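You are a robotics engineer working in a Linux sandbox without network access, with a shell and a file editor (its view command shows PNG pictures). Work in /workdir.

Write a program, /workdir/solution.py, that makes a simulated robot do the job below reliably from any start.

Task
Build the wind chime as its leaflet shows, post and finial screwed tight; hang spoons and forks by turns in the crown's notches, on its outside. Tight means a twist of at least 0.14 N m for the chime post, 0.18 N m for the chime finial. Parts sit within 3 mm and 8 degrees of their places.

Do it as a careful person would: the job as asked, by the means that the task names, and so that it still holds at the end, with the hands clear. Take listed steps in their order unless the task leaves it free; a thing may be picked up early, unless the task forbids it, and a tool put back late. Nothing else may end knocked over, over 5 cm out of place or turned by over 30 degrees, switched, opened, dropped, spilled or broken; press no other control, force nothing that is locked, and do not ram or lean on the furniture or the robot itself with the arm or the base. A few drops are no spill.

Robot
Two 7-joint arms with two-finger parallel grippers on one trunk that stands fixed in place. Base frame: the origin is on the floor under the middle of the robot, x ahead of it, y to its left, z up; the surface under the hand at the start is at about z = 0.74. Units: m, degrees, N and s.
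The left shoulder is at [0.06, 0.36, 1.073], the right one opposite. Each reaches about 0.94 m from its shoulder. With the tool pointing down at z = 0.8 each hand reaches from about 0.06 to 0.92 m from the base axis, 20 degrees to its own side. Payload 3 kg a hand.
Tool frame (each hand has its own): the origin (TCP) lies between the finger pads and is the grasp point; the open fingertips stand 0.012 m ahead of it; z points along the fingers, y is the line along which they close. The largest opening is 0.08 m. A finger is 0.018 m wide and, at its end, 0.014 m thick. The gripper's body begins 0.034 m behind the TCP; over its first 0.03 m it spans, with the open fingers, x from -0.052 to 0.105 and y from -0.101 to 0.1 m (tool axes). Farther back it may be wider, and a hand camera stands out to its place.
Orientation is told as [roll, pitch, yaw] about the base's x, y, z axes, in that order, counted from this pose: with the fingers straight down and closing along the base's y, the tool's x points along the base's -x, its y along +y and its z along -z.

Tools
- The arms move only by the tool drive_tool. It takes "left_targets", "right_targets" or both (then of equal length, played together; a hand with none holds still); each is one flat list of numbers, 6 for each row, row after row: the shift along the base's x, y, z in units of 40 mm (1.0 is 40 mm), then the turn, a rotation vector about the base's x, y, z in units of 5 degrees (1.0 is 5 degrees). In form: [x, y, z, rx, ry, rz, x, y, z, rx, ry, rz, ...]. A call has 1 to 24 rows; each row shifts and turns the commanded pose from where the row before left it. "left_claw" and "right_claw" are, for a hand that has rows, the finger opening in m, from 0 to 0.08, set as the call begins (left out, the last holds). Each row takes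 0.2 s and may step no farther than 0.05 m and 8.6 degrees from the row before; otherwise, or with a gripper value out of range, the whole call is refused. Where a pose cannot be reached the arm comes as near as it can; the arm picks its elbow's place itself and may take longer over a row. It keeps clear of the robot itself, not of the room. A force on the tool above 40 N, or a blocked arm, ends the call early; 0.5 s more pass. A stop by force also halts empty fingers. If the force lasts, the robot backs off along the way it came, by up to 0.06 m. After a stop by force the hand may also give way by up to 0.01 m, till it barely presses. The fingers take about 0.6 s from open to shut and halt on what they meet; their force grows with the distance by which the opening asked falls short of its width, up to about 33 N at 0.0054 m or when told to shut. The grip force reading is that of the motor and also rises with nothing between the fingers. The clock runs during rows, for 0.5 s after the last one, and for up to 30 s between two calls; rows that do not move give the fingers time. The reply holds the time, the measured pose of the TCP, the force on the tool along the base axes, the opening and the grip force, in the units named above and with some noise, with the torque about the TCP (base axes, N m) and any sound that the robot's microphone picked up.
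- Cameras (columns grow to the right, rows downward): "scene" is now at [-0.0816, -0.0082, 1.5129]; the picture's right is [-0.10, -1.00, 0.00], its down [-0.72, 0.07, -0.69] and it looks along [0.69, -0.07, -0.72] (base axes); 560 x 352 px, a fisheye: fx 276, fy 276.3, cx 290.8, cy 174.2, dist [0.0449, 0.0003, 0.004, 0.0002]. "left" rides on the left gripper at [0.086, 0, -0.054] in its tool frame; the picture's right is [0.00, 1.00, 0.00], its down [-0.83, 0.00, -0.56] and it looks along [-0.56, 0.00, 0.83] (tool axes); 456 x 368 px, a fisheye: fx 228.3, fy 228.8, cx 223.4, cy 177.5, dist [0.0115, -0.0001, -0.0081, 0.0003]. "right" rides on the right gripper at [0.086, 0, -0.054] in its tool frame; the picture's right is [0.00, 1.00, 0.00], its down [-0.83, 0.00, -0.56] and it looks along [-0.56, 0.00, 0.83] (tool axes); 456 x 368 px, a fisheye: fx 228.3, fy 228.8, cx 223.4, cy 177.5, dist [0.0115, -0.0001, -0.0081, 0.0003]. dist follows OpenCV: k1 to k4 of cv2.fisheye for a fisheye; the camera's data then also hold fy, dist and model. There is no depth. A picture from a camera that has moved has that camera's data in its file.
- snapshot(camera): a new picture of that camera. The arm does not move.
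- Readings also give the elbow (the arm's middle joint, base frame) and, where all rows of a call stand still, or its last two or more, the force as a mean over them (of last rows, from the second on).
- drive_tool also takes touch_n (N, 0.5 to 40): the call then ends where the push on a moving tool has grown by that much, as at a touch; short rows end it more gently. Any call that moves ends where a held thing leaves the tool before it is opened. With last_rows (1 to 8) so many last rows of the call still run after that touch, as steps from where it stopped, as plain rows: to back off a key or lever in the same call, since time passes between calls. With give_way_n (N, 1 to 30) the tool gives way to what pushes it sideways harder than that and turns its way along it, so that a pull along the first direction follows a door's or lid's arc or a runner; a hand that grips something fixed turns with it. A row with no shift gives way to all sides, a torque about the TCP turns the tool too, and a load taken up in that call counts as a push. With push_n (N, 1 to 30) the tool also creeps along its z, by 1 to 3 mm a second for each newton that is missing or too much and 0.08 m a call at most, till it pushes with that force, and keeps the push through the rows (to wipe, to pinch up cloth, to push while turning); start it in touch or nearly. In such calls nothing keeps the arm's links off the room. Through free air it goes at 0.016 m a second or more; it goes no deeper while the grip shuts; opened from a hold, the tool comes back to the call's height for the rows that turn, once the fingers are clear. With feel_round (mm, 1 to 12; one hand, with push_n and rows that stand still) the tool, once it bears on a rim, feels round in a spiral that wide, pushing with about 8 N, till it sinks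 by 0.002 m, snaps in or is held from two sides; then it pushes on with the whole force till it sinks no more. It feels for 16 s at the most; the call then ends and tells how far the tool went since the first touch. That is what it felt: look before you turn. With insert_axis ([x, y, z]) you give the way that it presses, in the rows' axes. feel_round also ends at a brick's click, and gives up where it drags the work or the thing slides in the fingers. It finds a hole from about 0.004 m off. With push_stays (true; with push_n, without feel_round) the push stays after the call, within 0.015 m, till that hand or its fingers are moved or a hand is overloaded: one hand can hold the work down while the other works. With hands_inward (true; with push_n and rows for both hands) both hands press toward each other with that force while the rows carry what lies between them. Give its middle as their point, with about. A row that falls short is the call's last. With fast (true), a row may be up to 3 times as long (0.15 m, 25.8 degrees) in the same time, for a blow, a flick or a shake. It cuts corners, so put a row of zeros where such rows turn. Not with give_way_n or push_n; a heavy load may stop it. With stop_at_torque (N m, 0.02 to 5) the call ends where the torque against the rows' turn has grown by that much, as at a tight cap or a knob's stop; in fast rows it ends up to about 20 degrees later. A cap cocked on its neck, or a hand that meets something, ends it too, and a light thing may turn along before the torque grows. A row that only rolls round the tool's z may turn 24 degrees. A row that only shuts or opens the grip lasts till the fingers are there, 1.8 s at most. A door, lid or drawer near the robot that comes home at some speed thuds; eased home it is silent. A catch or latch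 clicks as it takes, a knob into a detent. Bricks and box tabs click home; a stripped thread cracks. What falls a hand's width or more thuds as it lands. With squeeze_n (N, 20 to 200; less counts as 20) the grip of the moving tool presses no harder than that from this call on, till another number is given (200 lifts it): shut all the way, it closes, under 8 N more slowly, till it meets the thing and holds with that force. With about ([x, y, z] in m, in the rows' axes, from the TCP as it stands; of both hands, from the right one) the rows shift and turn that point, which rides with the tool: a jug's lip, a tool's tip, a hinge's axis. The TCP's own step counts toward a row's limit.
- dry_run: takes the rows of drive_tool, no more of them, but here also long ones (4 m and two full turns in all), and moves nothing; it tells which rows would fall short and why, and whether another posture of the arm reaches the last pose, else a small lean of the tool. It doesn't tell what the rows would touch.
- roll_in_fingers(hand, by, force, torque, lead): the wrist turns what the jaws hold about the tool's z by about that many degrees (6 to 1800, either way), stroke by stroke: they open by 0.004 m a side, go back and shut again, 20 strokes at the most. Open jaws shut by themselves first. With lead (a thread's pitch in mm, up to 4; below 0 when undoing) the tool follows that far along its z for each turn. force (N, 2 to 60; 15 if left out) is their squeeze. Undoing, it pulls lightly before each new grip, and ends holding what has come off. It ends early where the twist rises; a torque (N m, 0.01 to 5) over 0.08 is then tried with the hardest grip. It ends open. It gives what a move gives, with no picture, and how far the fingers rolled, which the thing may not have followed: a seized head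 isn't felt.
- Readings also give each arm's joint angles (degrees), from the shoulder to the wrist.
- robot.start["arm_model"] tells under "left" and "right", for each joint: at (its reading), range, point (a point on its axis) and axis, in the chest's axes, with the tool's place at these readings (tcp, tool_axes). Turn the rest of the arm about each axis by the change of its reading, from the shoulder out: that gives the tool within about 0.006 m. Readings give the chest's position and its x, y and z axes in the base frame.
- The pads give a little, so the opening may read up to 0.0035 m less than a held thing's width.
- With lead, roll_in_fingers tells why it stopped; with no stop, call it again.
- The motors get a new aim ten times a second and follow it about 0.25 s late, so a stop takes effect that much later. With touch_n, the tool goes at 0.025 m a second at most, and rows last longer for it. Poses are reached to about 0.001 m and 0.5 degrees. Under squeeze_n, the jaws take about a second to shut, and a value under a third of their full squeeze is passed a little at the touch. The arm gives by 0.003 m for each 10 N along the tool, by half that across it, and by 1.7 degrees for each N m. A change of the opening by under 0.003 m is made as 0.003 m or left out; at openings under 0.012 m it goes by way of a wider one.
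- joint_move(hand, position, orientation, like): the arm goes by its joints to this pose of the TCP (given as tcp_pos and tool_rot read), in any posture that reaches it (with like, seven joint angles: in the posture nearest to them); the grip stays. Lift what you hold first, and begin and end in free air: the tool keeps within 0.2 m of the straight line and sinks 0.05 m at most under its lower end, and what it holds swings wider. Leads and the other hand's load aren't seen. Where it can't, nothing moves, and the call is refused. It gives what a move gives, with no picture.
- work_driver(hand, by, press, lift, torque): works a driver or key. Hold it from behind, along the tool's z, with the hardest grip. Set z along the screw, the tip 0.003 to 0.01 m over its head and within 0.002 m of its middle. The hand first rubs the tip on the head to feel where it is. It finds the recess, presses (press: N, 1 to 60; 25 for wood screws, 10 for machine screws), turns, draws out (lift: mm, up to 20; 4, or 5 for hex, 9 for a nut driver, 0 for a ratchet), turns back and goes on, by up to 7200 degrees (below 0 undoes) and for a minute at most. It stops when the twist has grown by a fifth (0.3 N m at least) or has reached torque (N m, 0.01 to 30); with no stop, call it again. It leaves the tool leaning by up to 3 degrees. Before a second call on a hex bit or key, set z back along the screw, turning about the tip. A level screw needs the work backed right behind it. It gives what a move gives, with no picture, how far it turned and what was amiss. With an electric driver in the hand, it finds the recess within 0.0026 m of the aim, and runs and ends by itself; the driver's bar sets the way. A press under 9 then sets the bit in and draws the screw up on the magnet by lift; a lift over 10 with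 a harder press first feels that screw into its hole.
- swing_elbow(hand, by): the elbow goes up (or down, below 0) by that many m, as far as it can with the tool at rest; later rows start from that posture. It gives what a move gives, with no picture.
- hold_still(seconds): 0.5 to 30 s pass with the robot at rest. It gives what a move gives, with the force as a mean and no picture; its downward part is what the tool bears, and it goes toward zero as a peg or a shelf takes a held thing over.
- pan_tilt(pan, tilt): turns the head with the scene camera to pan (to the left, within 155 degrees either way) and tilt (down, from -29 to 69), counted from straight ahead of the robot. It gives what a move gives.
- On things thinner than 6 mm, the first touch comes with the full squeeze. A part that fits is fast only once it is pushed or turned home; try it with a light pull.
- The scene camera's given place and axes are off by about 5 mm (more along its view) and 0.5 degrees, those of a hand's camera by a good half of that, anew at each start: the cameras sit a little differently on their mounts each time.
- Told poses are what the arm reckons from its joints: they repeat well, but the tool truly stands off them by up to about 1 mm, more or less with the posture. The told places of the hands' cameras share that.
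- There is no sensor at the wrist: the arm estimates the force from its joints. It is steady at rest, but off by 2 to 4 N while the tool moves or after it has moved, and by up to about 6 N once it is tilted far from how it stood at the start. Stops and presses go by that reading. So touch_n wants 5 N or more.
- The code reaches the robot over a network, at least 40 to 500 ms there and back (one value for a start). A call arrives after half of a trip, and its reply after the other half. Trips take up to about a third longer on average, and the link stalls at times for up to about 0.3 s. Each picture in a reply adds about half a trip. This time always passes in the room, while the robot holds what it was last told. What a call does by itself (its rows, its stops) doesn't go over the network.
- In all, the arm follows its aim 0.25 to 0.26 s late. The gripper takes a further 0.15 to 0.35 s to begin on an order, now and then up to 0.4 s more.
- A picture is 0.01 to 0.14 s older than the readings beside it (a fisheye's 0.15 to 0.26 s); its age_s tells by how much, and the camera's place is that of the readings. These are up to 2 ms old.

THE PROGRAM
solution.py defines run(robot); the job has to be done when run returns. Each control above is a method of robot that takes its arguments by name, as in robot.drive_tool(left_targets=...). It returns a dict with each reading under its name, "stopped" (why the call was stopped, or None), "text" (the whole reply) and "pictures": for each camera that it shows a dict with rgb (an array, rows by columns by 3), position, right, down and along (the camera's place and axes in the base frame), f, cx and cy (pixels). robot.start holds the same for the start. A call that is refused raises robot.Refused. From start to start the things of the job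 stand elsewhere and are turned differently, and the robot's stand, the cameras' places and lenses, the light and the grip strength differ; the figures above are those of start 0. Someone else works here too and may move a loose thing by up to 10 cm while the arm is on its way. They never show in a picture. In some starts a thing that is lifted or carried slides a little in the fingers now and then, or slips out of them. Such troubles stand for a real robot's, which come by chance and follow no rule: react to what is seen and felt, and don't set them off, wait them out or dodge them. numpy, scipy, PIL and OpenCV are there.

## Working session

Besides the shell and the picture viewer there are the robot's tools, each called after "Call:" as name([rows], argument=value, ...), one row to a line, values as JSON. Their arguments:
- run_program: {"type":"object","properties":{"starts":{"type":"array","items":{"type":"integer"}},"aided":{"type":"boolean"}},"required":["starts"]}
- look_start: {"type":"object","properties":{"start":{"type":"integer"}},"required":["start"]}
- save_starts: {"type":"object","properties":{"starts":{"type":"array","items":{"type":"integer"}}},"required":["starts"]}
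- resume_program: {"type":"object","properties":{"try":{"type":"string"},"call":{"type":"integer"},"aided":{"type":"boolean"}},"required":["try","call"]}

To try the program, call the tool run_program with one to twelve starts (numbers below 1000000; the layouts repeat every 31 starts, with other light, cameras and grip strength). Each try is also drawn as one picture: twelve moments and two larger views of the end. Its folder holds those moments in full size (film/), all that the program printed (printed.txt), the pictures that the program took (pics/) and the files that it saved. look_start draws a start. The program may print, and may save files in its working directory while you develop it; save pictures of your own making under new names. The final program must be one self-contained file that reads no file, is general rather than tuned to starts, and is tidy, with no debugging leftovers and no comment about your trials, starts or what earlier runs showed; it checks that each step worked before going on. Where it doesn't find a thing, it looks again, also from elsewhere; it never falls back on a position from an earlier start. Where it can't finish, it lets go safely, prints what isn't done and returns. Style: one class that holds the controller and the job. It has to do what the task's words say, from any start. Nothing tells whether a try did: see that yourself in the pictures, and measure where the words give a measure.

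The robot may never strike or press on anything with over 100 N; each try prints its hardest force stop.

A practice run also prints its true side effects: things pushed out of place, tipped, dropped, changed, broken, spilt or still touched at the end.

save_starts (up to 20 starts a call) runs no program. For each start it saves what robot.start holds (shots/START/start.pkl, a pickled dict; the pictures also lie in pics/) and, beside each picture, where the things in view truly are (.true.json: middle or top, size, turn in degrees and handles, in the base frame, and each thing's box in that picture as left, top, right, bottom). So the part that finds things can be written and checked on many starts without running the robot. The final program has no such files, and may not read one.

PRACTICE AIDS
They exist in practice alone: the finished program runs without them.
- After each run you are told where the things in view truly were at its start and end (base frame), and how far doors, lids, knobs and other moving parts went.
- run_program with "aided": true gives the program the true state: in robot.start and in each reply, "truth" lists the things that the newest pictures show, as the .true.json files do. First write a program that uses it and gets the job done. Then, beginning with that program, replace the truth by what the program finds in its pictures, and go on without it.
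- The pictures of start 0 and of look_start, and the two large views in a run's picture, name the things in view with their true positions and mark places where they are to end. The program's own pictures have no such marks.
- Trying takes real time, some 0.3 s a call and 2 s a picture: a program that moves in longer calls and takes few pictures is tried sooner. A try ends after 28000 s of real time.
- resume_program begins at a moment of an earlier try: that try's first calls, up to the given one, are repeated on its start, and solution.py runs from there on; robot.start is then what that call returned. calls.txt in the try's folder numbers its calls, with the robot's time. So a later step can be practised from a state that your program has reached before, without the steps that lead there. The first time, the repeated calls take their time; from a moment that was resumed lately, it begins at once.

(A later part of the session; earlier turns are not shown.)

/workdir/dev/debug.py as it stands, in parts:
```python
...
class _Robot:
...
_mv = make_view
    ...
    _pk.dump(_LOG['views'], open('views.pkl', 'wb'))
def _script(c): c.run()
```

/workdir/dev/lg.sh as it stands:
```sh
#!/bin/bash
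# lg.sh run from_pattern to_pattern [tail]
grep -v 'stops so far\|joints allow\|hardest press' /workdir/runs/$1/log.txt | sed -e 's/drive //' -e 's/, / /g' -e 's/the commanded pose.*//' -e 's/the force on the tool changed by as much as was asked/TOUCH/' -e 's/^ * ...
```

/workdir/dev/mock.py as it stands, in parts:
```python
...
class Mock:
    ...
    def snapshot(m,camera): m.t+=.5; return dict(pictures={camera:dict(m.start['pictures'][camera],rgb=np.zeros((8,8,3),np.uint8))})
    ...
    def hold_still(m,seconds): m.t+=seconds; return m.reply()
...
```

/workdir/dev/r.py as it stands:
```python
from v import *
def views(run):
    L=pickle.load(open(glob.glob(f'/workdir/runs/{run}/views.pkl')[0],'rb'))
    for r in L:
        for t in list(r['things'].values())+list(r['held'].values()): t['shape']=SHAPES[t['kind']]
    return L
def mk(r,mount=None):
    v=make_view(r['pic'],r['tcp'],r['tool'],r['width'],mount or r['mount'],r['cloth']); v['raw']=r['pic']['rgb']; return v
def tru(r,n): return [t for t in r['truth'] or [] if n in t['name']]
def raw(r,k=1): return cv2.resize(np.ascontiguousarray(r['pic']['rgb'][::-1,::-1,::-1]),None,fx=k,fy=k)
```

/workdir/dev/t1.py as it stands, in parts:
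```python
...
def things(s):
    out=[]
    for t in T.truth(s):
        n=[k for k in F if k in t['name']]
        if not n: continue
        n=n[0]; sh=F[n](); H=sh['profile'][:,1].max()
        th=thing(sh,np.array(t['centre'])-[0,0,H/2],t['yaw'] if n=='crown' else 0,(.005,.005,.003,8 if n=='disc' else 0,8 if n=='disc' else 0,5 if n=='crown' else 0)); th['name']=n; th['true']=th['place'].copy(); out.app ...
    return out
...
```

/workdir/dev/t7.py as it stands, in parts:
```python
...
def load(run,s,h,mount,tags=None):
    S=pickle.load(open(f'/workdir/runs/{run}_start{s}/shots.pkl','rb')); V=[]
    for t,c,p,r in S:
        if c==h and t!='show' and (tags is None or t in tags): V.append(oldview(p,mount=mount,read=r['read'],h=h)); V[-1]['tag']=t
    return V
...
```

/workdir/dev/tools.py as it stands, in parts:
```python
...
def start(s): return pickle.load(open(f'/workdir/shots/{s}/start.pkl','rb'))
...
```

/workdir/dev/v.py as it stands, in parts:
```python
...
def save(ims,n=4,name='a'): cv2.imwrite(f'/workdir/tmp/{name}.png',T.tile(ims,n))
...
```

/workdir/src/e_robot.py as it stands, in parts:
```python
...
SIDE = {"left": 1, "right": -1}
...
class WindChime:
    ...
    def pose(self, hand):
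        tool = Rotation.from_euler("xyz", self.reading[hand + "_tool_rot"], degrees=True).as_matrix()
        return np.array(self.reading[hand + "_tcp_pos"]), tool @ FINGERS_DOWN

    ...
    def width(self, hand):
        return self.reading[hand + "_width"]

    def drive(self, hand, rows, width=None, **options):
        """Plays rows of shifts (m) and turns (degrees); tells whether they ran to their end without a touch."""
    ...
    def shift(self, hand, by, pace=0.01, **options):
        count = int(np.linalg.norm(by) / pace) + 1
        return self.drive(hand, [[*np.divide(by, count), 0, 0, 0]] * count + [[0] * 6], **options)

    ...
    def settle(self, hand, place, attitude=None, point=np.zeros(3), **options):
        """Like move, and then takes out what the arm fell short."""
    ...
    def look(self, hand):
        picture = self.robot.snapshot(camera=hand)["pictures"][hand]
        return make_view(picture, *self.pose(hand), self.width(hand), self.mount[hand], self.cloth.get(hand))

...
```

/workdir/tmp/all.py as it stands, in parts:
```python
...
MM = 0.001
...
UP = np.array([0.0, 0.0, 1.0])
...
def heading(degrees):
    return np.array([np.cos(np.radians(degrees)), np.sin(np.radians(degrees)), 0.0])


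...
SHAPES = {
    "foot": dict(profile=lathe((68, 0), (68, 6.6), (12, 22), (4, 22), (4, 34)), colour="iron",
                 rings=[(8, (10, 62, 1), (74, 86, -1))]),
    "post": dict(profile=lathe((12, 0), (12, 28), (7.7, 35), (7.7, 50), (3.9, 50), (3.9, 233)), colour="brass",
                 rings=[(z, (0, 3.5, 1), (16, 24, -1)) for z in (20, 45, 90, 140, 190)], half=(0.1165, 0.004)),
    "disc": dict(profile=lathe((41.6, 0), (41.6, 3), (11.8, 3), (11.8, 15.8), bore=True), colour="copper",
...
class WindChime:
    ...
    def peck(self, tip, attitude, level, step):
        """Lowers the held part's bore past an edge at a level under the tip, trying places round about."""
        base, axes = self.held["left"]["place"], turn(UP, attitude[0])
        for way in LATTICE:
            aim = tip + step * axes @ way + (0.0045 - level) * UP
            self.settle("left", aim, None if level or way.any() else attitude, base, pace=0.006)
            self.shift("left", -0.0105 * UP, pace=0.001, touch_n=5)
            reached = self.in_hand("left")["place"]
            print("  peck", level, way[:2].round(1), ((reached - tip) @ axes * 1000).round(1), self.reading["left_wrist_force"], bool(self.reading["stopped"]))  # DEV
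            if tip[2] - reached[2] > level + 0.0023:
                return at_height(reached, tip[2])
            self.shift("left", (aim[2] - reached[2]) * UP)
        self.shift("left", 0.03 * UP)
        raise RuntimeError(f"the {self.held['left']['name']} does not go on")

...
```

```bash
cd /workdir && dev/lg.sh 031_start24 "stack_part crown" "peck 0 " 32; grep "  peck" runs/031_start24/log.txt | tail -42 | cut -c1-90 | awk 'NR%3==0'; cat > dev/t48.py <<'E'
from r import *
ims=[]
for run,idx in (('031_start29',(65,66)),):
    L=views(run)
    for i in idx: ims.append(raw(L[i]))
L=views('031_start24')
for i,r in enumerate(L):
    if 'crown/sight_tip' in r['stage']: print(i,r['stage'],r['tcp']); ims.append(raw(r))
save(ims[:6],3)
E
cd dev && python t48.py
```

```text
view 62
close crown [0.8495 0.1407 0.7478] [0.008 -0.003 1. ] 0.44
.292 l t578 [0.8494 0.1406 0.7661] [-0.3 -16.1 -22.9] F [0.9 0.5 1.4] Tz -0.03 w 0.0393 0.0 q 9 69 11 59 -11 37 -4
view 63
close crown [0.8495 0.1407 0.748 ] [0.002 -0. 1. ] 0.42
.294 l t580 [0.8496 0.1414 0.7672] [0.2 -16.2 -22.6] F [-0.3 0.3 -0.5] Tz -0.22 w 0.0393 0.2 q 9 69 10 60 -11 36 -3
.295 l t581 [0.8496 0.1402 0.766] [0.2 -16.2 -22.6] F [0.4 0.5 0.5] Tz -0.12 w 0.0393 0.0 q 9 69 10 59 -11 36 -3
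.296 l t582 [0.8496 0.1402 0.7661] [0.2 -16.2 -22.6] F [0.2 0.5 0.5] Tz -0.14 w 0.0393 0.0 q 9 69 10 59 -11 36 -3
.297 l t583 [0.8497 0.1416 0.7672] [0.2 -16.2 -22.6] F [0.3 0.0 0.4] Tz -0.31 w 0.0393 0.0 q 9 69 10 60 -11 36 -3
.298 l t585 [0.8496 0.1416 0.7672] [0.2 -16.2 -22.6] F [0.0 -0.1 0.5] Tz -0.31 w 0.0221 20.7 q 9 69 10 60 -11 36 -3
.299 l t586 [0.8492 0.1411 0.7966] [0.2 -16.2 -22.6] F [1.5 2.3 -1.6] Tz -0.41 w 0.0221 20.5 q 8 65 10 62 -11 37 -3
#299 carry_near left (-34.25,16.31)
.300 l t588 [0.8501 0.1412 0.8266] [0.2 -16.2 -22.6] F [0.8 1.1 -2.9] Tz -0.26 w 0.0221 20.9 q 8 62 11 64 -11 39 -3
.301 l t590 [0.7905 0.0865 0.8268] [-0.2 -16.2 -34.3] F [0.0 0.9 -0.9] Tz -0.25 w 0.0221 21.0 q 8 54 15 80 -12 33 -9
#301 check_held left
view 64
held [0.9 -0.3 0.8] [0. 0.3 -0.1] 0.58
#302 sight_tip -34.25 0.255 0.06
.303 l t596 [0.7906 0.0863 1.0582] [-0.3 -16.2 -34.3] F [-0.6 0.3 -1.8] Tz -0.1 w 0.0221 20.8 q 7 37 18 74 -8 55 -11
.304 l t599 [0.6813 0.0037 1.0589] [0.1 -16.5 -34.3] F [-0.6 0.4 -2.0] Tz -0.13 w 0.0221 20.7 q 12 23 20 95 -9 46 1
view 65
.306 l t602 [0.6195 -0.0876 1.0586] [0.4 -16.9 -34.4] F [-0.1 -0.1 -1.7] Tz -0.26 w 0.0221 20.1 q 21 23 21 96 -13 46 12
view 66
tip [0.6526 -0.0437 0.7388] 0.41
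#307 check_held left
view 67
held [0.1 0. -0.1] [-0. 0. -0.] 0.61
.309 l t606 [0.6508 -0.0424 1.0337] [0.1 -16.5 -34.4] F [0.0 0.9 -0.7] Tz -0.07 w 0.0221 21.0 q 15 24 22 98 -13 44 8
#309 peck [0.6526 -0.0437 0.9951] (-34.25,16.55) 0 0.0009
.310 l t607 [0.6511 -0.0434 1.018] [0.2 -16.5 -34.4] F [0.7 2.2 -0.4] Tz -0.23 w 0.0221 20.8 q 15 26 22 98 -14 42 8
.311 l t610 [0.6515 -0.0437 1.0065] [0.2 -16.5 -34.4] F [0.7 1.1 -0.6] Tz -0.09 w 0.0221 20.8 q 16 26 21 98 -14 41 9
peck 0 [0. 0.] [0.5 -0.3 -7.1] [0.7 1.1 -0.6] False
  peck 0 [0. 0.] [-0.1 -0.1 -6.6] [-1.6, 0.6, 0.1] False
  peck 0.0115 [0. 0.] [ -0.2   0.5 -11.9] [-0.5, 0.1, -0.4] True
  peck 0.0115 [-0.5 -0.9] [-0.4 -0.1 -8.8] [3.6, 1.1, -3.8] True
  peck 0.0115 [1. 0.] [  0.5  -0.1 -11.7] [0.1, 1.9, -1.8] True
  peck 0.0115 [0.  1.7] [  0.2   1.4 -11.6] [0.4, 2.5, -0.9] True
  peck 0.0115 [ 1.5 -0.9] [  0.7  -0.3 -11.9] [0.4, 0.9, -2.2] True
  peck 0.0115 [-1.  -1.7] [ -0.3  -0.6 -11.6] [2.9, 0.8, -2.2] True
  peck 0.0115 [2. 0.] [  0.8  -0.1 -11.7] [-0.2, 0.9, -2.3] True
  peck 0.0115 [-2.5 -0.9] [ -1.   -0.1 -11.9] [2.0, 1.4, -1.6] True
  peck 0.0115 [0.5 2.6] [  0.5   1.2 -12. ] [0.1, 0.9, -1.9] True
  peck 0.0115 [ 0.5 -2.6] [  0.3  -0.9 -12.2] [3.3, 3.1, -1.3] True
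  peck 0.0115 [ 2.5 -0.9] [ 1.3 -0.3 -8.8] [-1.4, 1.8, -1.4] True
  peck 0.0115 [-1.5 -2.6] [ -0.5  -0.8 -11.8] [1.7, 0.0, -0.5] True
  peck 0.0115 [3. 0.] [  1.1  -0.2 -11.9] [0.1, 1.6, -1.8] True
65 /stack_part crown/thread crown/sight_tip [0.6813 0.0037 1.0589]
66 /stack_part crown/thread crown/sight_tip [ 0.6195 -0.0876  1.0586]
67 /stack_part crown/thread crown/sight_tip/check_held left [ 0.6195 -0.0876  1.0586]
```

View /workdir/tmp/a.png

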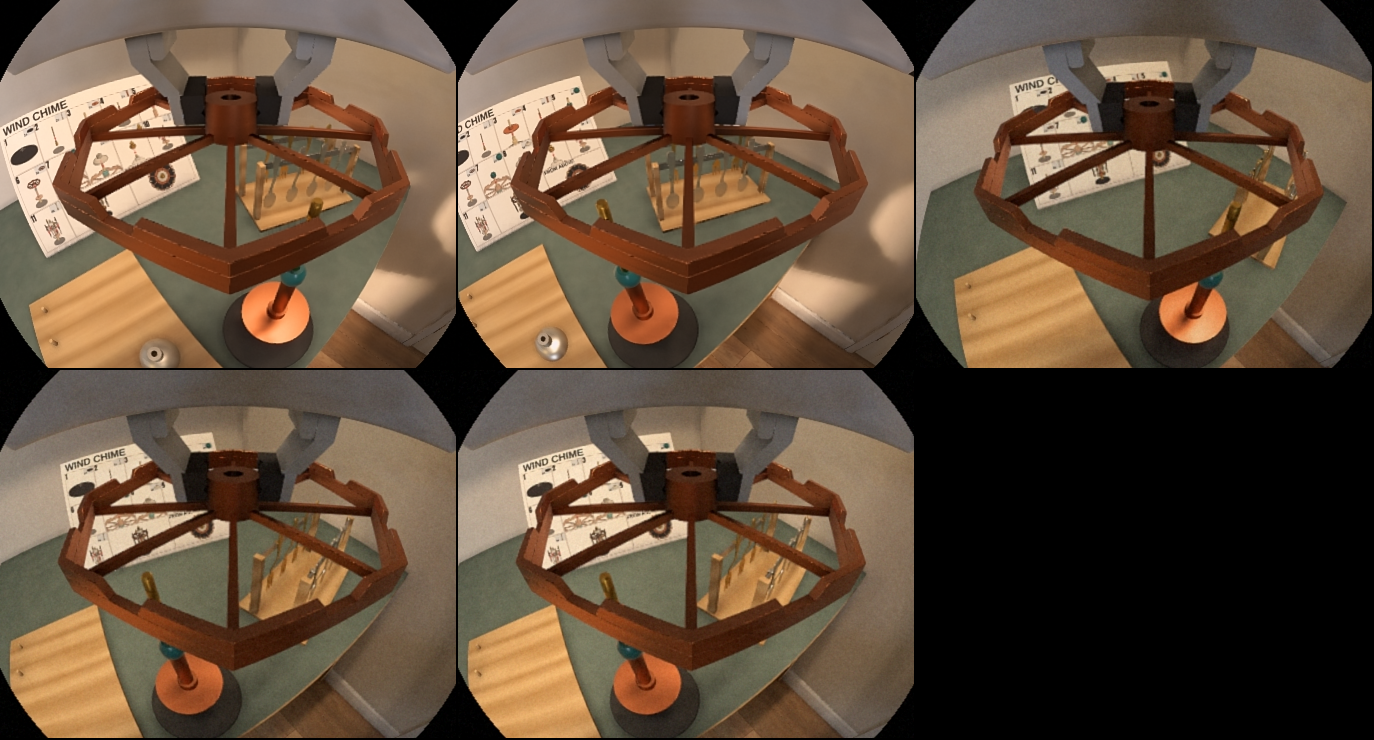

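```bash
cd /workdir && dev/lg.sh 031_start24 "#309 peck" "#340" 60 130 | head -40; grep -h "  peck 0.0115" runs/031_start*/log.txt | awk '{print $3,$4,$NF}' | sort | uniq -c | sort -rn | head -5; for s in 0 1 14 15 20 21 24 26 27 28 29 30; do echo -n "$s: "; grep -h "  peck 0.0115\|stack_part" runs/031_start$s/log.txt | awk '/stack_part/{printf " %s",$3; n=0} /peck 0.0115/{printf "."} END{print ""}'; done
```

```text
.492 l t839 [0.6521 -0.0442 1.0074] [0.0 -16.6 -34.0] F [-1.1 0.0 -1.9] Tz -0.27 w 0.0221 21.2 q 17 26 20 98 -13 41 8
.493 l t840 [0.6512 -0.0443 1.0064] [0.0 -16.5 -34.0] F [-0.9 -0.2 -2.6] Tz -0.29 w 0.0221 21.3 q 17 26 20 99 -13 40 8
.494 l t841 [0.6515 -0.0447 1.0067] [0.0 -16.5 -34.0] F [-0.7 2.9 -2.3] Tz -0.28 w 0.0221 20.9 q 17 26 20 98 -13 41 8
.495 l t842 [0.6515 -0.0447 1.0067] [0.0 -16.5 -34.0] F [-0.6 2.8 -2.5] Tz -0.28 w 0.0221 21.8 q 17 26 20 98 -13 41 8
.496 l t845 [0.6516 -0.0445 1.0018] [0.0 -16.5 -34.0] F [-0.9 2.8 -2.6] Tz -0.11 w 0.0221 21.2 q 17 27 20 99 -13 40 8
>> 496 stopped in row 9 (left hand): TOUCH; 
peck 0.0115 [1.5 -2.6] [0.5 -0.7 -11.8] [-0.9 2.8 -2.6] True
.497 l t846 [0.6519 -0.0445 1.0056] [0.0 -16.4 -34.0] F [-1.2 2.5 -3.7] Tz -0.27 w 0.0221 20.6 q 17 26 20 98 -13 41 8
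.498 l t847 [0.6521 -0.0447 1.0064] [0.0 -16.4 -34.0] F [-1.4 2.7 -3.6] Tz -0.24 w 0.0221 21.1 q 17 26 20 98 -13 41 8
.499 l t848 [0.6526 -0.0447 1.0072] [0.0 -16.4 -34.0] F [-4.1 3.4 -3.3] Tz -0.26 w 0.0221 21.2 q 17 27 20 98 -13 41 8
.500 l t850 [0.6523 -0.0444 1.0017] [0.0 -16.5 -34.0] F [0.1 1.6 -1.8] Tz -0.05 w 0.0221 21.2 q 17 27 20 99 -13 40 8
>> 500 stopped in row 9 (left hand): TOUCH; 
peck 0.0115 [3. 0.] [1.1 -0.2 -11.9] [0.1 1.6 -1.8] True
.501 l t851 [0.6522 -0.0445 1.0059] [0.0 -16.4 -34.0] F [-1.8 4.4 -3.8] Tz -0.27 w 0.0221 20.7 q 17 26 20 98 -13 41 8
.502 l t853 [0.6523 -0.0453 1.0365] [-0.1 -16.5 -34.0] F [-0.4 1.4 -3.0] Tz -0.34 w 0.0221 21.2 q 17 25 20 96 -12 44 8
Trouble: the crown does not go on
#502 recover
#502 back_off left
.503 l t855 [0.6532 -0.0455 1.066] [0.0 -16.5 -34.0] F [1.3 -0.5 -1.7] Tz -0.31 w 0.0221 20.9 q 17 23 21 94 -11 48 7
#503 back_off right
#503 put_down [0.6526 -0.0437 0.7401]
Trouble: there is no room to set down the crown
#503 recover
#503 back_off left
.504 l t858 [0.6528 -0.0457 1.0966] [-0.1 -16.5 -34.0] F [0.1 1.0 -3.1] Tz -0.27 w 0.0221 20.7 q 16 22 21 92 -10 52 6
#504 back_off right
#504 put_down [0.6526 -0.0437 0.7401]
Trouble: there is no room to set down the crown
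#504 recover
#504 back_off left
.505 l t860 [0.6528 -0.0452 1.1266] [-0.1 -16.6 -34.0] F [0.1 -0.5 -3.5] Tz -0.23 w 0.0221 20.7 q 16 21 21 88 -10 56 6
#505 back_off right
#505 put_down [0.6526 -0.0437 0.7401]
Trouble: there is no room to set down the crown
#505 leave_off
#505 recover
#505 back_off left
.506 l t862 [0.6529 -0.0455 1.1567] [0.0 -16.5 -34.0] F [0.4 0.7 -0.9] Tz -0.29 w 0.0221 21.3 q 17 20 21 85 -9 60 5
#506 back_off right
#506 put_down [0.6526 -0.0437 0.7401]
     26 [0. 0.] False
     18 [0. 0.] True
     10 [-1. 0.] False
      8 [-1. 0.] True
      5 [-0.5 0.9] True
0:  disc. tube.. bead. crown. bead.. dome..
1:  disc. tube... bead. crown. bead... dome dome....
14: 
15: 
20:  disc.. tube. bead. crown. bead. bead bead bead
21:  disc. tube. bead. crown. bead.... dome.
24:  disc.. tube. bead. crown.....................................
26: 
27:  disc. tube. bead........ crown. bead bead. dome...
28:  disc.. tube.. bead bead bead. crown. bead. dome..
29:  disc. tube.. bead.. crown
30:  disc......... tube. bead
```

```bash
cd /workdir && dev/lg.sh 031_start24 "#309 peck" "^.325 " 60 130 | head -32;  dev/lg.sh 031_start30 "stack_part disc" "lower_aslant" 400 130 | grep peck; dev/lg.sh 031_start27 "stack_part bead 1" "find_lost" 400 130 | grep peck; dev/lg.sh 031_start28 "stack_part bead 1" "stack_part crown" 1400 130 | grep "peck\|held\|tip\|Trouble" | awk 'NR<8 || /held|tip|Trouble/ || NR%9==0'
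```

```text
#309 peck [0.6526 -0.0437 0.9951] (-34.25,16.55) 0 0.0009
.310 l t607 [0.6511 -0.0434 1.018] [0.2 -16.5 -34.4] F [0.7 2.2 -0.4] Tz -0.23 w 0.0221 20.8 q 15 26 22 98 -14 42 8
.311 l t610 [0.6515 -0.0437 1.0065] [0.2 -16.5 -34.4] F [0.7 1.1 -0.6] Tz -0.09 w 0.0221 20.8 q 16 26 21 98 -14 41 9
peck 0 [0. 0.] [0.5 -0.3 -7.1] [0.7 1.1 -0.6] False
#311 peck [0.6528 -0.0442 0.9951] (-34.25,16.55) 0.0115 0.0005
.312 l t611 [0.6518 -0.0438 1.007] [-0.3 -16.5 -33.9] F [-0.3 0.3 -0.6] Tz -0.03 w 0.0221 21.0 q 15 27 22 98 -14 41 9
.313 l t614 [0.6517 -0.0431 1.0017] [-0.3 -16.4 -33.9] F [-0.5 0.1 -0.4] Tz -0.04 w 0.0221 21.0 q 15 27 21 99 -14 40 9
>> 313 stopped in row 10 (left hand): TOUCH; 
peck 0.0115 [0. 0.] [-0.2 0.5 -11.9] [-0.5 0.1 -0.4] True
.314 l t615 [0.6519 -0.0433 1.0069] [-0.3 -16.5 -33.9] F [-0.8 1.5 -1.8] Tz -0.19 w 0.0221 21.5 q 15 27 21 98 -14 41 9
.315 l t616 [0.6514 -0.0433 1.0065] [-0.3 -16.6 -33.9] F [2.8 1.4 -2.2] Tz -0.16 w 0.0221 20.7 q 15 26 21 99 -14 40 9
.316 l t618 [0.6514 -0.043 1.0018] [-0.3 -16.4 -33.9] F [2.2 0.9 -1.1] Tz -0.05 w 0.0221 20.8 q 16 27 21 99 -14 40 9
>> 316 stopped in row 9 (left hand): TOUCH; 
peck 0.0115 [-1. 0.] [-0.5 0.4 -11.8] [2.2 0.9 -1.1] True
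.317 l t619 [0.6512 -0.043 1.0052] [-0.3 -16.5 -33.9] F [4.5 1.0 -4.6] Tz -0.24 w 0.0221 21.4 q 15 26 21 99 -14 40 9
.318 l t620 [0.6517 -0.0435 1.0081] [0.1 -16.2 -34.0] F [0.5 1.5 -3.0] Tz -0.29 w 0.0221 21.6 q 16 26 21 98 -14 41 9
.319 l t621 [0.6515 -0.0436 1.0071] [0.1 -16.2 -34.0] F [1.1 -0.1 -2.0] Tz -0.32 w 0.0221 21.1 q 16 27 21 98 -14 41 9
.320 l t622 [0.6515 -0.0436 1.0073] [0.1 -16.2 -34.0] F [1.1 -0.1 -2.0] Tz -0.33 w 0.0221 21.1 q 16 27 21 98 -14 41 9
.321 l t623 [0.652 -0.0426 1.0063] [0.1 -16.2 -34.0] F [1.3 -0.4 -2.0] Tz -0.3 w 0.0221 20.8 q 16 26 21 98 -14 41 9
.322 l t626 [0.6517 -0.043 1.0018] [0.1 -16.1 -34.0] F [0.3 0.4 0.4] Tz 0.01 w 0.0221 20.9 q 16 27 21 98 -14 41 9
>> 322 stopped in row 8 (left hand): TOUCH; 
peck 0.0115 [-0.5 0.9] [-0.4 0.7 -11.8] [0.3 0.4 0.4] True
.323 l t626 [0.6519 -0.0428 1.0064] [0.1 -16.2 -34.0] F [-0.7 0.6 -1.9] Tz -0.32 w 0.0221 21.0 q 16 27 21 98 -14 41 9
.324 l t628 [0.6514 -0.0433 1.0063] [0.2 -16.2 -34.0] F [0.8 2.0 -1.4] Tz -0.27 w 0.0221 20.9 q 16 26 21 98 -14 41 9
.325 l t628 [0.6514 -0.0436 1.0062] [0.2 -16.2 -34.0] F [1.4 2.9 -1.4] Tz -0.29 w 0.0221 20.5 q 16 27 21 98 -14 41 9
#204 peck [0.6248 -0.0346 0.9953] (-34.81,0.6007) 0 0.0009
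peck 0 [0. 0.] [0.4 0.2 -6.5] [-1.0 2.7 -0.2] False
#206 peck [0.6253 -0.0347 0.9953] (-34.81,0.6007) 0.0115 0.0005
peck 0.0115 [0. 0.] [-0.1 -0.1 -11.4] [-1.1 1.6 -0.9] True
peck 0.0115 [-1. 0.] [-0.3 0.3 -11.5] [-1.8 2.6 -1.7] True
peck 0.0115 [-0.5 0.9] [-0.1 0.5 -11.4] [-1.7 1.7 -2.1] True
peck 0.0115 [-0.5 -0.9] [-0.1 0. -11.5] [-0.5 1.7 -1.6] True
peck 0.0115 [0.5 0.9] [0.2 0.5 -10.5] [-1.0 2.6 -1.5] True
peck 0.0115 [0.5 -0.9] [-0.1 -0.9 -11.4] [-0.5 3.7 0.3] True
peck 0.0115 [1. 0.] [0.4 -0.2 -11.4] [-1.8 2.7 -0.2] True
peck 0.0115 [-1.5 0.9] [-0.8 0.3 -11.5] [-2.2 0.5 -2.0] True
peck 0.0115 [-1.5 -0.9] [-0.4 -0.6 -17.8] [-1.7 1.1 -0.9] False
#359 peck [0.6296 -0.0317 0.9951] (-34.48,0.9709) 0 0.0009
peck 0 [0. 0.] [0.2 -0.9 1.2] [0.2 1.9 1.5] True
peck 0 [-1. 0.] [-0.3 -0.3 -7.1] [-0.6 2.4 0.6] False
#370 peck [0.6292 -0.0318 0.9951] (-34.48,0.9709) 0.0115 0.0005
peck 0.0115 [0. 0.] [0.4 0.1 -11. ] [-1.4 1.7 0.7] True
peck 0.0115 [-1. 0.] [-0.2 -0.3 -11.1] [0.3 3.8 1.6] True
peck 0.0115 [-0.5 0.9] [-0.1 1.2 -10.9] [1.6 4.3 0.2] True
peck 0.0115 [-0.5 -0.9] [-0.3 -0.1 -10.9] [-1.0 3.3 1.3] True
peck 0.0115 [0.5 0.9] [0.2 0.5 -11. ] [-0.3 2.4 0.3] True
peck 0.0115 [0.5 -0.9] [0.4 -0.3 -10.7] [-0.7 2.8 0.8] True
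peck 0.0115 [1. 0.] [0.3 -0.1 -10.9] [-0.5 3.0 -1.1] True
peck 0.0115 [-1.5 0.9] [-0.1 0.6 -17.6] [-0.6 1.7 -0.2] False
#331 check_held left
held [0.2 -0.4 -0.3] [0.8 -0.2 -0. ] 0.4
#332 sight_tip -80.63 0.255 0.06
tip [0.605 -0.0302 0.7407] 0.5
#337 check_held left
held [-0.1 -0.4 0.2] [0.4 0.1 0. ] 0.46
#339 peck [0.605 -0.0302 0.9961] (-80.63,57.29) 0 0.0009
peck 0 [-1. 0.] [-0.6 -0.3 2.8] [-1.0 0.8 0.3] True
peck 0 [-0. -1.7] [-0.4 -1.9 3. ] [0.9 0.6 1.2] True
peck 0 [-2.5 0.9] [-2.2 0.8 2.4] [0.5 1.4 1.6] True
peck 0 [2.5 0.9] [2. 0.6 2.7] [0.0 -0.3 0.6] True
Trouble: the bead 1 does not go on
#552 check_held left
held [-0.3 -0.5 0.4] [-0. 0.1 0. ] 0.43
#553 sight_tip -80.59 0.255 0.06
tip [0.6052 -0.0295 0.741 ] 0.54
#558 check_held left
held [-0.1 -0.1 0.2] [1.3 -0. 0. ] 0.44
peck 0 [-1. 0.] [-1.4 0.4 2.7] [-1.1 -0.9 2.1] True
peck 0 [-0. -1.7] [-0.2 -1.3 3. ] [0.2 -1.0 1.2] True
peck 0 [-2.5 0.9] [-1.8 1. 2.4] [-1.1 -0.5 1.2] True
peck 0 [2.5 0.9] [1.9 1. 2.8] [-2.1 -0.9 1.8] True
Trouble: the bead 1 does not go on
#796 check_held left
held [0.4 0.2 -0.2] [1.2 0.5 0. ] 0.61
#797 sight_tip -35.53 0.255 0.06
tip [0.6059 -0.0318 0.7393] 0.63
#802 check_held left
held [0.3 -0.3 -0.2] [-0. -0.2 0. ] 0.63
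peck 0 [-1. 0.] [-0.9 0.3 -5.9] [-0.9 0.6 0.5] False
```

```bash
cd /workdir && grep "  tip \[\|# *[0-9]* peck\|#[0-9]* peck\|stack_part\|  held" runs/031_start24/log.txt | sed 's/^ *//' | cut -c1-100; dev/lg.sh 031_start24 "#311 peck" "Trouble" 400 130 | grep "^peck" | sed 's/peck 0.0115//; s/True//' | paste - - 
```

```text
held [ 0.2 -0.5 -0.1] [-0.2  0.   0. ] 0.68
tip [ 0.6519 -0.0432  0.7403] 0.66
held [0.  0.2 0.2] [ 0.1 -0.   0. ] 0.65
#133 peck [0.6519, -0.0432, 0.7741] (-34.18,24.76) 0 0.0009
#173 stack_part disc
held [ 0.5 -0.2 -0.3] [-0.3 -0.4  0. ] 0.61
tip [ 0.6539 -0.0445  0.7386] 0.65
held [ 0.1 -0.1 -0.1] [-0.1  0.2 -0. ] 0.61
#193 peck [0.6539, -0.0445, 0.9951] (-34.25,0.6548) 0 0.0009
#198 peck [0.6539, -0.0441, 0.9951] (-34.25,0.6548) 0.0115 0.0005
#216 stack_part tube
held [ 1.1 -0.  -0.3] [-0.1 -0.8 -0. ] 0.72
tip [ 0.6526 -0.0436  0.7397] 0.64
held [ 0.2 -0.  -0.1] [-0.  -0.1 -0. ] 0.7
#239 peck [0.6526, -0.0436, 0.9951] (-34.25,-0.4516) 0 0.0009
#244 peck [0.6527, -0.0437, 0.9951] (-34.25,-0.4516) 0.0115 0.0005
#255 stack_part bead 1
held [ 0.1  0.3 -0.2] [0.8 0.9 0. ] 0.63
tip [ 0.6535 -0.0437  0.7387] 0.63
held [ 0.  -0.1 -0.2] [0.2 0.4 0. ] 0.63
#277 peck [0.6535, -0.0437, 0.9951] (-34.25,1.609) 0 0.0009
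#279 peck [0.6533, -0.0437, 0.9951] (-34.25,1.609) 0.0115 0.0005
#286 stack_part crown
held [ 0.9 -0.3  0.8] [ 0.   0.3 -0.1] 0.58
tip [ 0.6526 -0.0437  0.7388] 0.41
held [ 0.1  0.  -0.1] [-0.  0. -0.] 0.61
#309 peck [0.6526, -0.0437, 0.9951] (-34.25,16.55) 0 0.0009
#311 peck [0.6528, -0.0442, 0.9951] (-34.25,16.55) 0.0115 0.0005
 [0. 0.] [-0.2 0.5 -11.9] [-0.5 0.1 -0.4] 	 [-1. 0.] [-0.5 0.4 -11.8] [2.2 0.9 -1.1] 
 [-0.5 0.9] [-0.4 0.7 -11.8] [0.3 0.4 0.4] 	 [-0.5 -0.9] [-0.4 -0.1 -8.8] [3.6 1.1 -3.8] 
 [0.5 0.9] [0.6 0.1 -11.9] [0.4 -0.3 0.4] 	 [0.5 -0.9] [0.4 0. -11.7] [0.9 2.2 -0.3] 
 [1. 0.] [0.5 -0.1 -11.7] [0.1 1.9 -1.8] 	 [-1.5 0.9] [-0.4 -0. -11.7] [0.8 0.9 -2.1] 
 [-1.5 -0.9] [-0.5 0. -11.7] [4.5 0.1 -1.8] 	 [0. 1.7] [0.2 1.4 -11.6] [0.4 2.5 -0.9] 
 [-0. -1.7] [-0.3 -0.4 -11.9] [2.0 1.5 -1.7] 	 [1.5 0.9] [1.2 0.4 -11.8] [-1.3 -0.6 -2.0] 
 [1.5 -0.9] [0.7 -0.3 -11.9] [0.4 0.9 -2.2] 	 [-2. 0.] [-0.7 0.1 -11.7] [3.8 1.9 -1.8] 
 [-1. 1.7] [-0.6 0.7 -12. ] [-0.3 0.5 -2.6] 	 [-1. -1.7] [-0.3 -0.6 -11.6] [2.9 0.8 -2.2] 
 [1. 1.7] [0.8 0.9 -11.9] [0.0 1.6 -1.9] 	 [1. -1.7] [0.6 -0.4 -11.7] [1.0 3.1 -1.5] 
 [2. 0.] [0.8 -0.1 -11.7] [-0.2 0.9 -2.3] 	 [-2.5 0.9] [-0.7 0.1 -11.9] [1.6 0.8 -2.2] 
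 [-2. 1.7] [-0.8 0.6 -12. ] [1.0 0.9 -2.0] 	 [-2.5 -0.9] [-1. -0.1 -11.9] [2.0 1.4 -1.6] 
 [-0.5 2.6] [-0.1 1.3 -11.9] [0.7 1.6 -1.4] 	 [-2. -1.7] [-0.5 -0.4 -11.9] [3.0 0.3 -2.0] 
 [0.5 2.6] [0.5 1.2 -12. ] [0.1 0.9 -1.9] 	 [-0.5 -2.6] [-0.4 -0.8 -11.8] [3.3 3.1 -3.9] 
 [2. 1.7] [0.7 0.9 -11.9] [-0.5 1.2 -2.2] 	 [0.5 -2.6] [0.3 -0.9 -12.2] [3.3 3.1 -1.3] 
 [2.5 0.9] [1.1 0.2 -12. ] [-3.4 1.9 -1.8] 	 [2. -1.7] [1.2 -0.2 -12.1] [-1.2 2.9 -2.7] 
 [2.5 -0.9] [1.3 -0.3 -8.8] [-1.4 1.8 -1.4] 	 [-3. 0.] [-1. -0.2 -11.7] [4.7 -1.7 -2.5] 
 [-1.5 2.6] [-0.9 0.7 -11.8] [2.4 -0.6 -0.8] 	 [-1.5 -2.6] [-0.5 -0.8 -11.8] [1.7 0.0 -0.5] 
 [1.5 2.6] [0.7 0.7 -12. ] [-1.6 2.3 -3.0] 	 [1.5 -2.6] [0.5 -0.7 -11.8] [-0.9 2.8 -2.6] 
 [3. 0.] [1.1 -0.2 -11.9] [0.1 1.6 -1.8] 	
```

```bash
cd /workdir && cat dev/build.sh; cat > dev/x1.py <<'E'
def _script(c):
    h='left'; c.reading=c.robot.hold_still(seconds=0.5)
    p0=c.pose(h)[0].copy(); top=np.array([0.6517,-0.0433,1.007])
    def go(o): c.settle(h, top+np.array([*o,0])*MM, pace=0.004)
    def rep(t): print('EXP',t,((c.pose(h)[0]-top)*1000).round(1),c.reading['left_wrist_force'],c.reading['stopped'] is not None,c.width(h))
    offs=[(0,0),(0.6,0),(-0.6,0),(0,0.6),(0,-0.6)]
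    for o in offs[:3]:
        go(o); c.shift(h,-0.0105*UP,pace=0.001,touch_n=5); rep(('t5',o))
    for press in (1.0,2.0):
      for o in offs[:3]:
        go(o); c.shift(h,-0.0105*UP,pace=0.001,touch_n=5); rep(('t5',o))
        if c.pose(h)[0][2]<top[2]-0.008: continue
        pts=[np.zeros(3)]+[0.001*min(1,k/10)*heading(50*k)-press*MM*UP*min(1,k/2) for k in range(1,22)]
        c.drive(h,[[*d,0,0,0] for d in np.diff(pts,axis=0)]+[[0]*6]); rep(('spiral',press,o))
        c.shift(h,-0.004*UP,pace=0.001,touch_n=5); rep('  then')
    for T in (8,11):
      for o in offs:
        go(o); c.shift(h,-0.0105*UP,pace=0.001,touch_n=T); rep(('t',T,o))
    go((0,0)); c.look(h)
E
dev/build.sh dev dev/x1.py
```

```text
#!/bin/bash
cd /workdir
if [ "$1" = final ]; then cat src/*.py | grep -v '# DEV$' > solution.py
else cat src/*.py dev/debug.py $2 > solution.py; fi
python -c "import ast;ast.parse(open('/workdir/solution.py').read())" && wc -l solution.py
1832 solution.py
```

Call:
resume_program(try="031_start24", call=311, aided=true)

```text
start 24: the program crashed; ended at 610 s after 0 calls; force stops 0; side effects: chime crown is still touched; picture: runs/032_start24/film.png
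truly, at the start (base frame, m): chime foot middle [0.788, -0.085, 0.757], turned 127.0 degrees; clapper disc middle [0.691, 0.221, 0.756], turned -143.0 degrees; copper tube middle [0.825, 0.265, 0.783], turned -90.0 degrees; chime bead middle [0.764, 0.361, 0.75], turned 59.0 degrees; copper crown middle [0.85, 0.14, 0.757], turned -90.0 degrees; chime bead middle [0.666, 0.127, 0.758], turned -116.0 degrees; chime dome middle [0.692, 0.382, 0.753], turned 150.0 degrees; chime spoon middle [0.671, -0.266, 0.831], turned -74.0 degrees; chime fork middle [0.755, -0.27, 0.831], turned -74.0 degrees; chime spoon middle [0.686, -0.317, 0.831], turned -74.0 degrees; chime fork middle [0.771, -0.322, 0.831], turned -74.0 degrees; chime spoon middle [0.701, -0.369, 0.831], turned -74.0 degrees; chime fork middle [0.786, -0.373, 0.831], turned -74.0 degrees; chime spoon middle [0.716, -0.421, 0.831], turned -74.0 degrees; chime fork middle [0.801, -0.425, 0.831], turned -74.0 degrees; chime post middle [0.895, 0.265, 0.864], turned -90.0 degrees
truly, at the end (base frame, m): chime foot middle [0.653, -0.044, 0.757], turned 134.0 degrees; clapper disc middle [0.653, -0.044, 0.82], turned 139.0 degrees; copper tube middle [0.652, -0.044, 0.863], turned -176.0 degrees; chime bead middle [0.764, 0.361, 0.75], turned 59.0 degrees; copper crown middle [0.652, -0.044, 0.996], turned -102.0 degrees; chime bead middle [0.653, -0.044, 0.908], turned -134.0 degrees; chime dome middle [0.692, 0.382, 0.753], turned 150.0 degrees; chime spoon middle [0.671, -0.266, 0.831], turned -74.0 degrees; chime fork middle [0.755, -0.27, 0.831], turned -74.0 degrees; chime spoon middle [0.686, -0.317, 0.831], turned -74.0 degrees; chime fork middle [0.771, -0.322, 0.831], turned -74.0 degrees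; chime spoon middle [0.701, -0.369, 0.831], turned -74.0 degrees; chime fork middle [0.786, -0.373, 0.831], turned -74.0 degrees; chime spoon middle [0.716, -0.421, 0.831], turned -74.0 degrees; chime fork middle [0.801, -0.425, 0.831], turned -74.0 degrees; chime post middle [0.653, -0.044, 0.878], turned -118.0 degrees
Traceback (most recent call last):
  File "solution.py", line 1806, in run
    c = WindChime(_Robot(robot)); t0 = _tm.process_time(); o = io.StringIO(); end = ''
  File "solution.py", line 667, in __init__
    picture, (tcp, tool) = robot.start["pictures"][hand], self.pose(hand)
                           ~~~~~~~~~~~~~~~~~~~~~~~^^^^^^
KeyError: 'left'
```

```bash
cd /workdir && ls runs/031_start24 | head -20; python - <<'E'
import re
s=open('/workdir/dev/debug.py').read()
s=s.replace("""    c = WindChime(_Robot(robot)); t0""","""    r = _Robot(robot)
    if 'left' not in r.start.get('pictures', {}) or 'right' not in r.start['pictures'] or 'arm_model' not in r.start:
        r.start = dict(r.start, pictures={h: robot.snapshot(camera=h)['pictures'][h] for h in SIDE}, arm_model=_pk.load(open('/workdir/shots/0/start.pkl', 'rb'))['arm_model'])
    c = WindChime(r); t0""")
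s=s.replace("def _script(c): c.run()","""def _restore(c, run, n):
    c.__dict__.update(_pk.load(open('/workdir/runs/%s/state_%d.pkl' % (run, n), 'rb')))
    for t in list(c.things.values()) + list(c.held.values()): t['shape'] = SHAPES[t['kind']]
    L = _pk.load(open('/workdir/runs/%s/views.pkl' % run, 'rb'))
    c.views = {h: [_mv(r['pic'], r['tcp'], r['tool'], r['width'], c.mount[h], c.cloth[h]) for r in L if r['stage'] == '/survey' and r['hand'] == h] for h in SIDE}
    c.doubtful.add('finial')
def _script(c): c.run()""")
open('/workdir/dev/debug.py','w').write(s)
E
ls shots/0; dev/build.sh dev dev/x1.py
```

```text
calls.txt
film
film.png
log.txt
pics
printed.txt
solution.py
state_0.pkl
state_113.pkl
state_173.pkl
state_216.pkl
state_255.pkl
state_286.pkl
state_41.pkl
state_502.pkl
state_503.pkl
state_504.pkl
state_505.pkl
state_506.pkl
state_507.pkl
pics
start.pkl
1841 solution.py
```

Call:
resume_program(try="031_start24", call=311, aided=true)

```text
start 24: the program ran to its end; ended at 745 s after 79 calls; force stops 0; side effects: chime crown is still touched; picture: runs/033_start24/film.png
truly, at the start (base frame, m): chime foot middle [0.788, -0.085, 0.757], turned 127.0 degrees; clapper disc middle [0.691, 0.221, 0.756], turned -143.0 degrees; copper tube middle [0.825, 0.265, 0.783], turned -90.0 degrees; chime bead middle [0.764, 0.361, 0.75], turned 59.0 degrees; copper crown middle [0.85, 0.14, 0.757], turned -90.0 degrees; chime bead middle [0.666, 0.127, 0.758], turned -116.0 degrees; chime dome middle [0.692, 0.382, 0.753], turned 150.0 degrees; chime spoon middle [0.671, -0.266, 0.831], turned -74.0 degrees; chime fork middle [0.755, -0.27, 0.831], turned -74.0 degrees; chime spoon middle [0.686, -0.317, 0.831], turned -74.0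 degrees; chime fork middle [0.771, -0.322, 0.831], turned -74.0 degrees; chime spoon middle [0.701, -0.369, 0.831], turned -74.0 degrees; chime fork middle [0.786, -0.373, 0.831], turned -74.0 degrees; chime spoon middle [0.716, -0.421, 0.831], turned -74.0 degrees; chime fork middle [0.801, -0.425, 0.831], turned -74.0 degrees; chime post middle [0.895, 0.265, 0.864], turned -90.0 degrees
truly, at the end (base frame, m): chime foot middle [0.653, -0.044, 0.757], turned 134.0 degrees; clapper disc middle [0.653, -0.044, 0.82], turned 139.0 degrees; copper tube middle [0.652, -0.044, 0.863], turned -176.0 degrees; chime bead middle [0.764, 0.361, 0.75], turned 59.0 degrees; copper crown middle [0.652, -0.044, 0.997], turned -101.0 degrees; chime bead middle [0.652, -0.044, 0.908], turned -134.0 degrees; chime dome middle [0.692, 0.382, 0.753], turned 150.0 degrees; chime spoon middle [0.671, -0.266, 0.831], turned -74.0 degrees; chime fork middle [0.755, -0.27, 0.831], turned -74.0 degrees; chime spoon middle [0.686, -0.317, 0.831], turned -74.0 degrees; chime fork middle [0.771, -0.322, 0.831], turned -74.0 degrees; chime spoon middle [0.701, -0.369, 0.831], turned -74.0 degrees; chime fork middle [0.786, -0.373, 0.831], turned -74.0 degrees; chime spoon middle [0.716, -0.421, 0.831], turned -74.0 degrees; chime fork middle [0.801, -0.425, 0.831], turned -74.0 degrees; chime post middle [0.653, -0.044, 0.878], turned -118.0 degrees

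END cpu 0
```

```bash
cd /workdir && grep EXP runs/033_start24/log.txt
```

```text
EXP ('t5', (0, 0)) [-0.2  0.  -5.1] [1.5, 0.7, -1.0] True 0.0221
EXP ('t5', (0.6, 0)) [  1.2   0.4 -11.4] [0.4, 0.5, -1.5] False 0.0221
EXP ('t5', (-0.6, 0)) [-0.4  0.1 -5.2] [-0.4, 1.5, -2.3] True 0.0221
EXP ('t5', (0, 0)) [-0.1 -0.2 -5.1] [2.2, 0.9, -1.1] True 0.0221
EXP ('spiral', 1.0, (0, 0)) [-0.1 -0.2 -5.2] [0.3, 2.3, -0.1] False 0.0221
EXP   then [ 0.  -0.1 -5.2] [0.2, 0.7, -2.8] True 0.0221
EXP ('t5', (0.6, 0)) [  1.    0.  -10.9] [-0.2, 1.1, -1.9] False 0.0221
EXP ('t5', (-0.6, 0)) [-0.2 -0.1 -5.2] [1.5, 2.4, -1.8] True 0.0221
EXP ('spiral', 1.0, (-0.6, 0)) [-0.2 -0.4 -5.2] [1.7, 2.6, 0.1] False 0.0221
EXP   then [-0.1 -0.4 -5.2] [0.6, 2.2, -0.9] True 0.0221
EXP ('t5', (0, 0)) [-0.2 -0.5 -5.2] [-0.2, 0.4, -1.1] True 0.0221
EXP ('spiral', 2.0, (0, 0)) [-0.1 -0.5 -5.2] [0.2, 0.3, 4.1] False 0.0221
EXP   then [-0.2 -0.4 -5.2] [0.8, 0.8, -0.8] True 0.0221
EXP ('t5', (0.6, 0)) [  0.9   0.3 -10.5] [-1.8, -0.4, -2.5] False 0.0221
EXP ('t5', (-0.6, 0)) [-0.4  0.1 -5.1] [0.4, 0.9, -1.5] True 0.0221
EXP ('spiral', 2.0, (-0.6, 0)) [-0.3 -0.1 -5.2] [0.6, 2.9, 3.2] False 0.0221
EXP   then [-0.3  0.1 -5.2] [0.7, -0.2, -1.2] True 0.0221
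EXP ('t', 8, (0, 0)) [ 0.  -0.4 -5.5] [0.0, 0.8, -2.8] True 0.0221
EXP ('t', 8, (0.6, 0)) [  0.9  -0.4 -11.1] [0.1, 1.7, -1.6] False 0.0221
EXP ('t', 8, (-0.6, 0)) [-0.4  0.  -5.4] [1.1, 1.2, -2.3] True 0.0221
EXP ('t', 8, (0, 0.6)) [ 0.   0.4 -5.2] [-0.2, 0.9, -0.9] True 0.0221
EXP ('t', 8, (0, -0.6)) [-0.1 -0.6 -5.3] [-0.1, -0.1, -1.8] True 0.0221
EXP ('t', 11, (0, 0)) [-0.3 -0.1 -5.4] [-1.0, 2.2, 6.8] False 0.0221
EXP ('t', 11, (0.6, 0)) [  0.9   0.3 -11.4] [-0.4, 0.2, -1.2] False 0.0221
EXP ('t', 11, (-0.6, 0)) [-0.2 -0.6 -5.5] [2.1, 2.4, 6.0] False 0.0221
EXP ('t', 11, (0, 0.6)) [ 0.1  0.5 -5.3] [0.7, 1.0, -2.3] True 0.0221
EXP ('t', 11, (0, -0.6)) [ 0.7 -0.8 -5.2] [-1.3, 0.4, -1.9] True 0.0221
```

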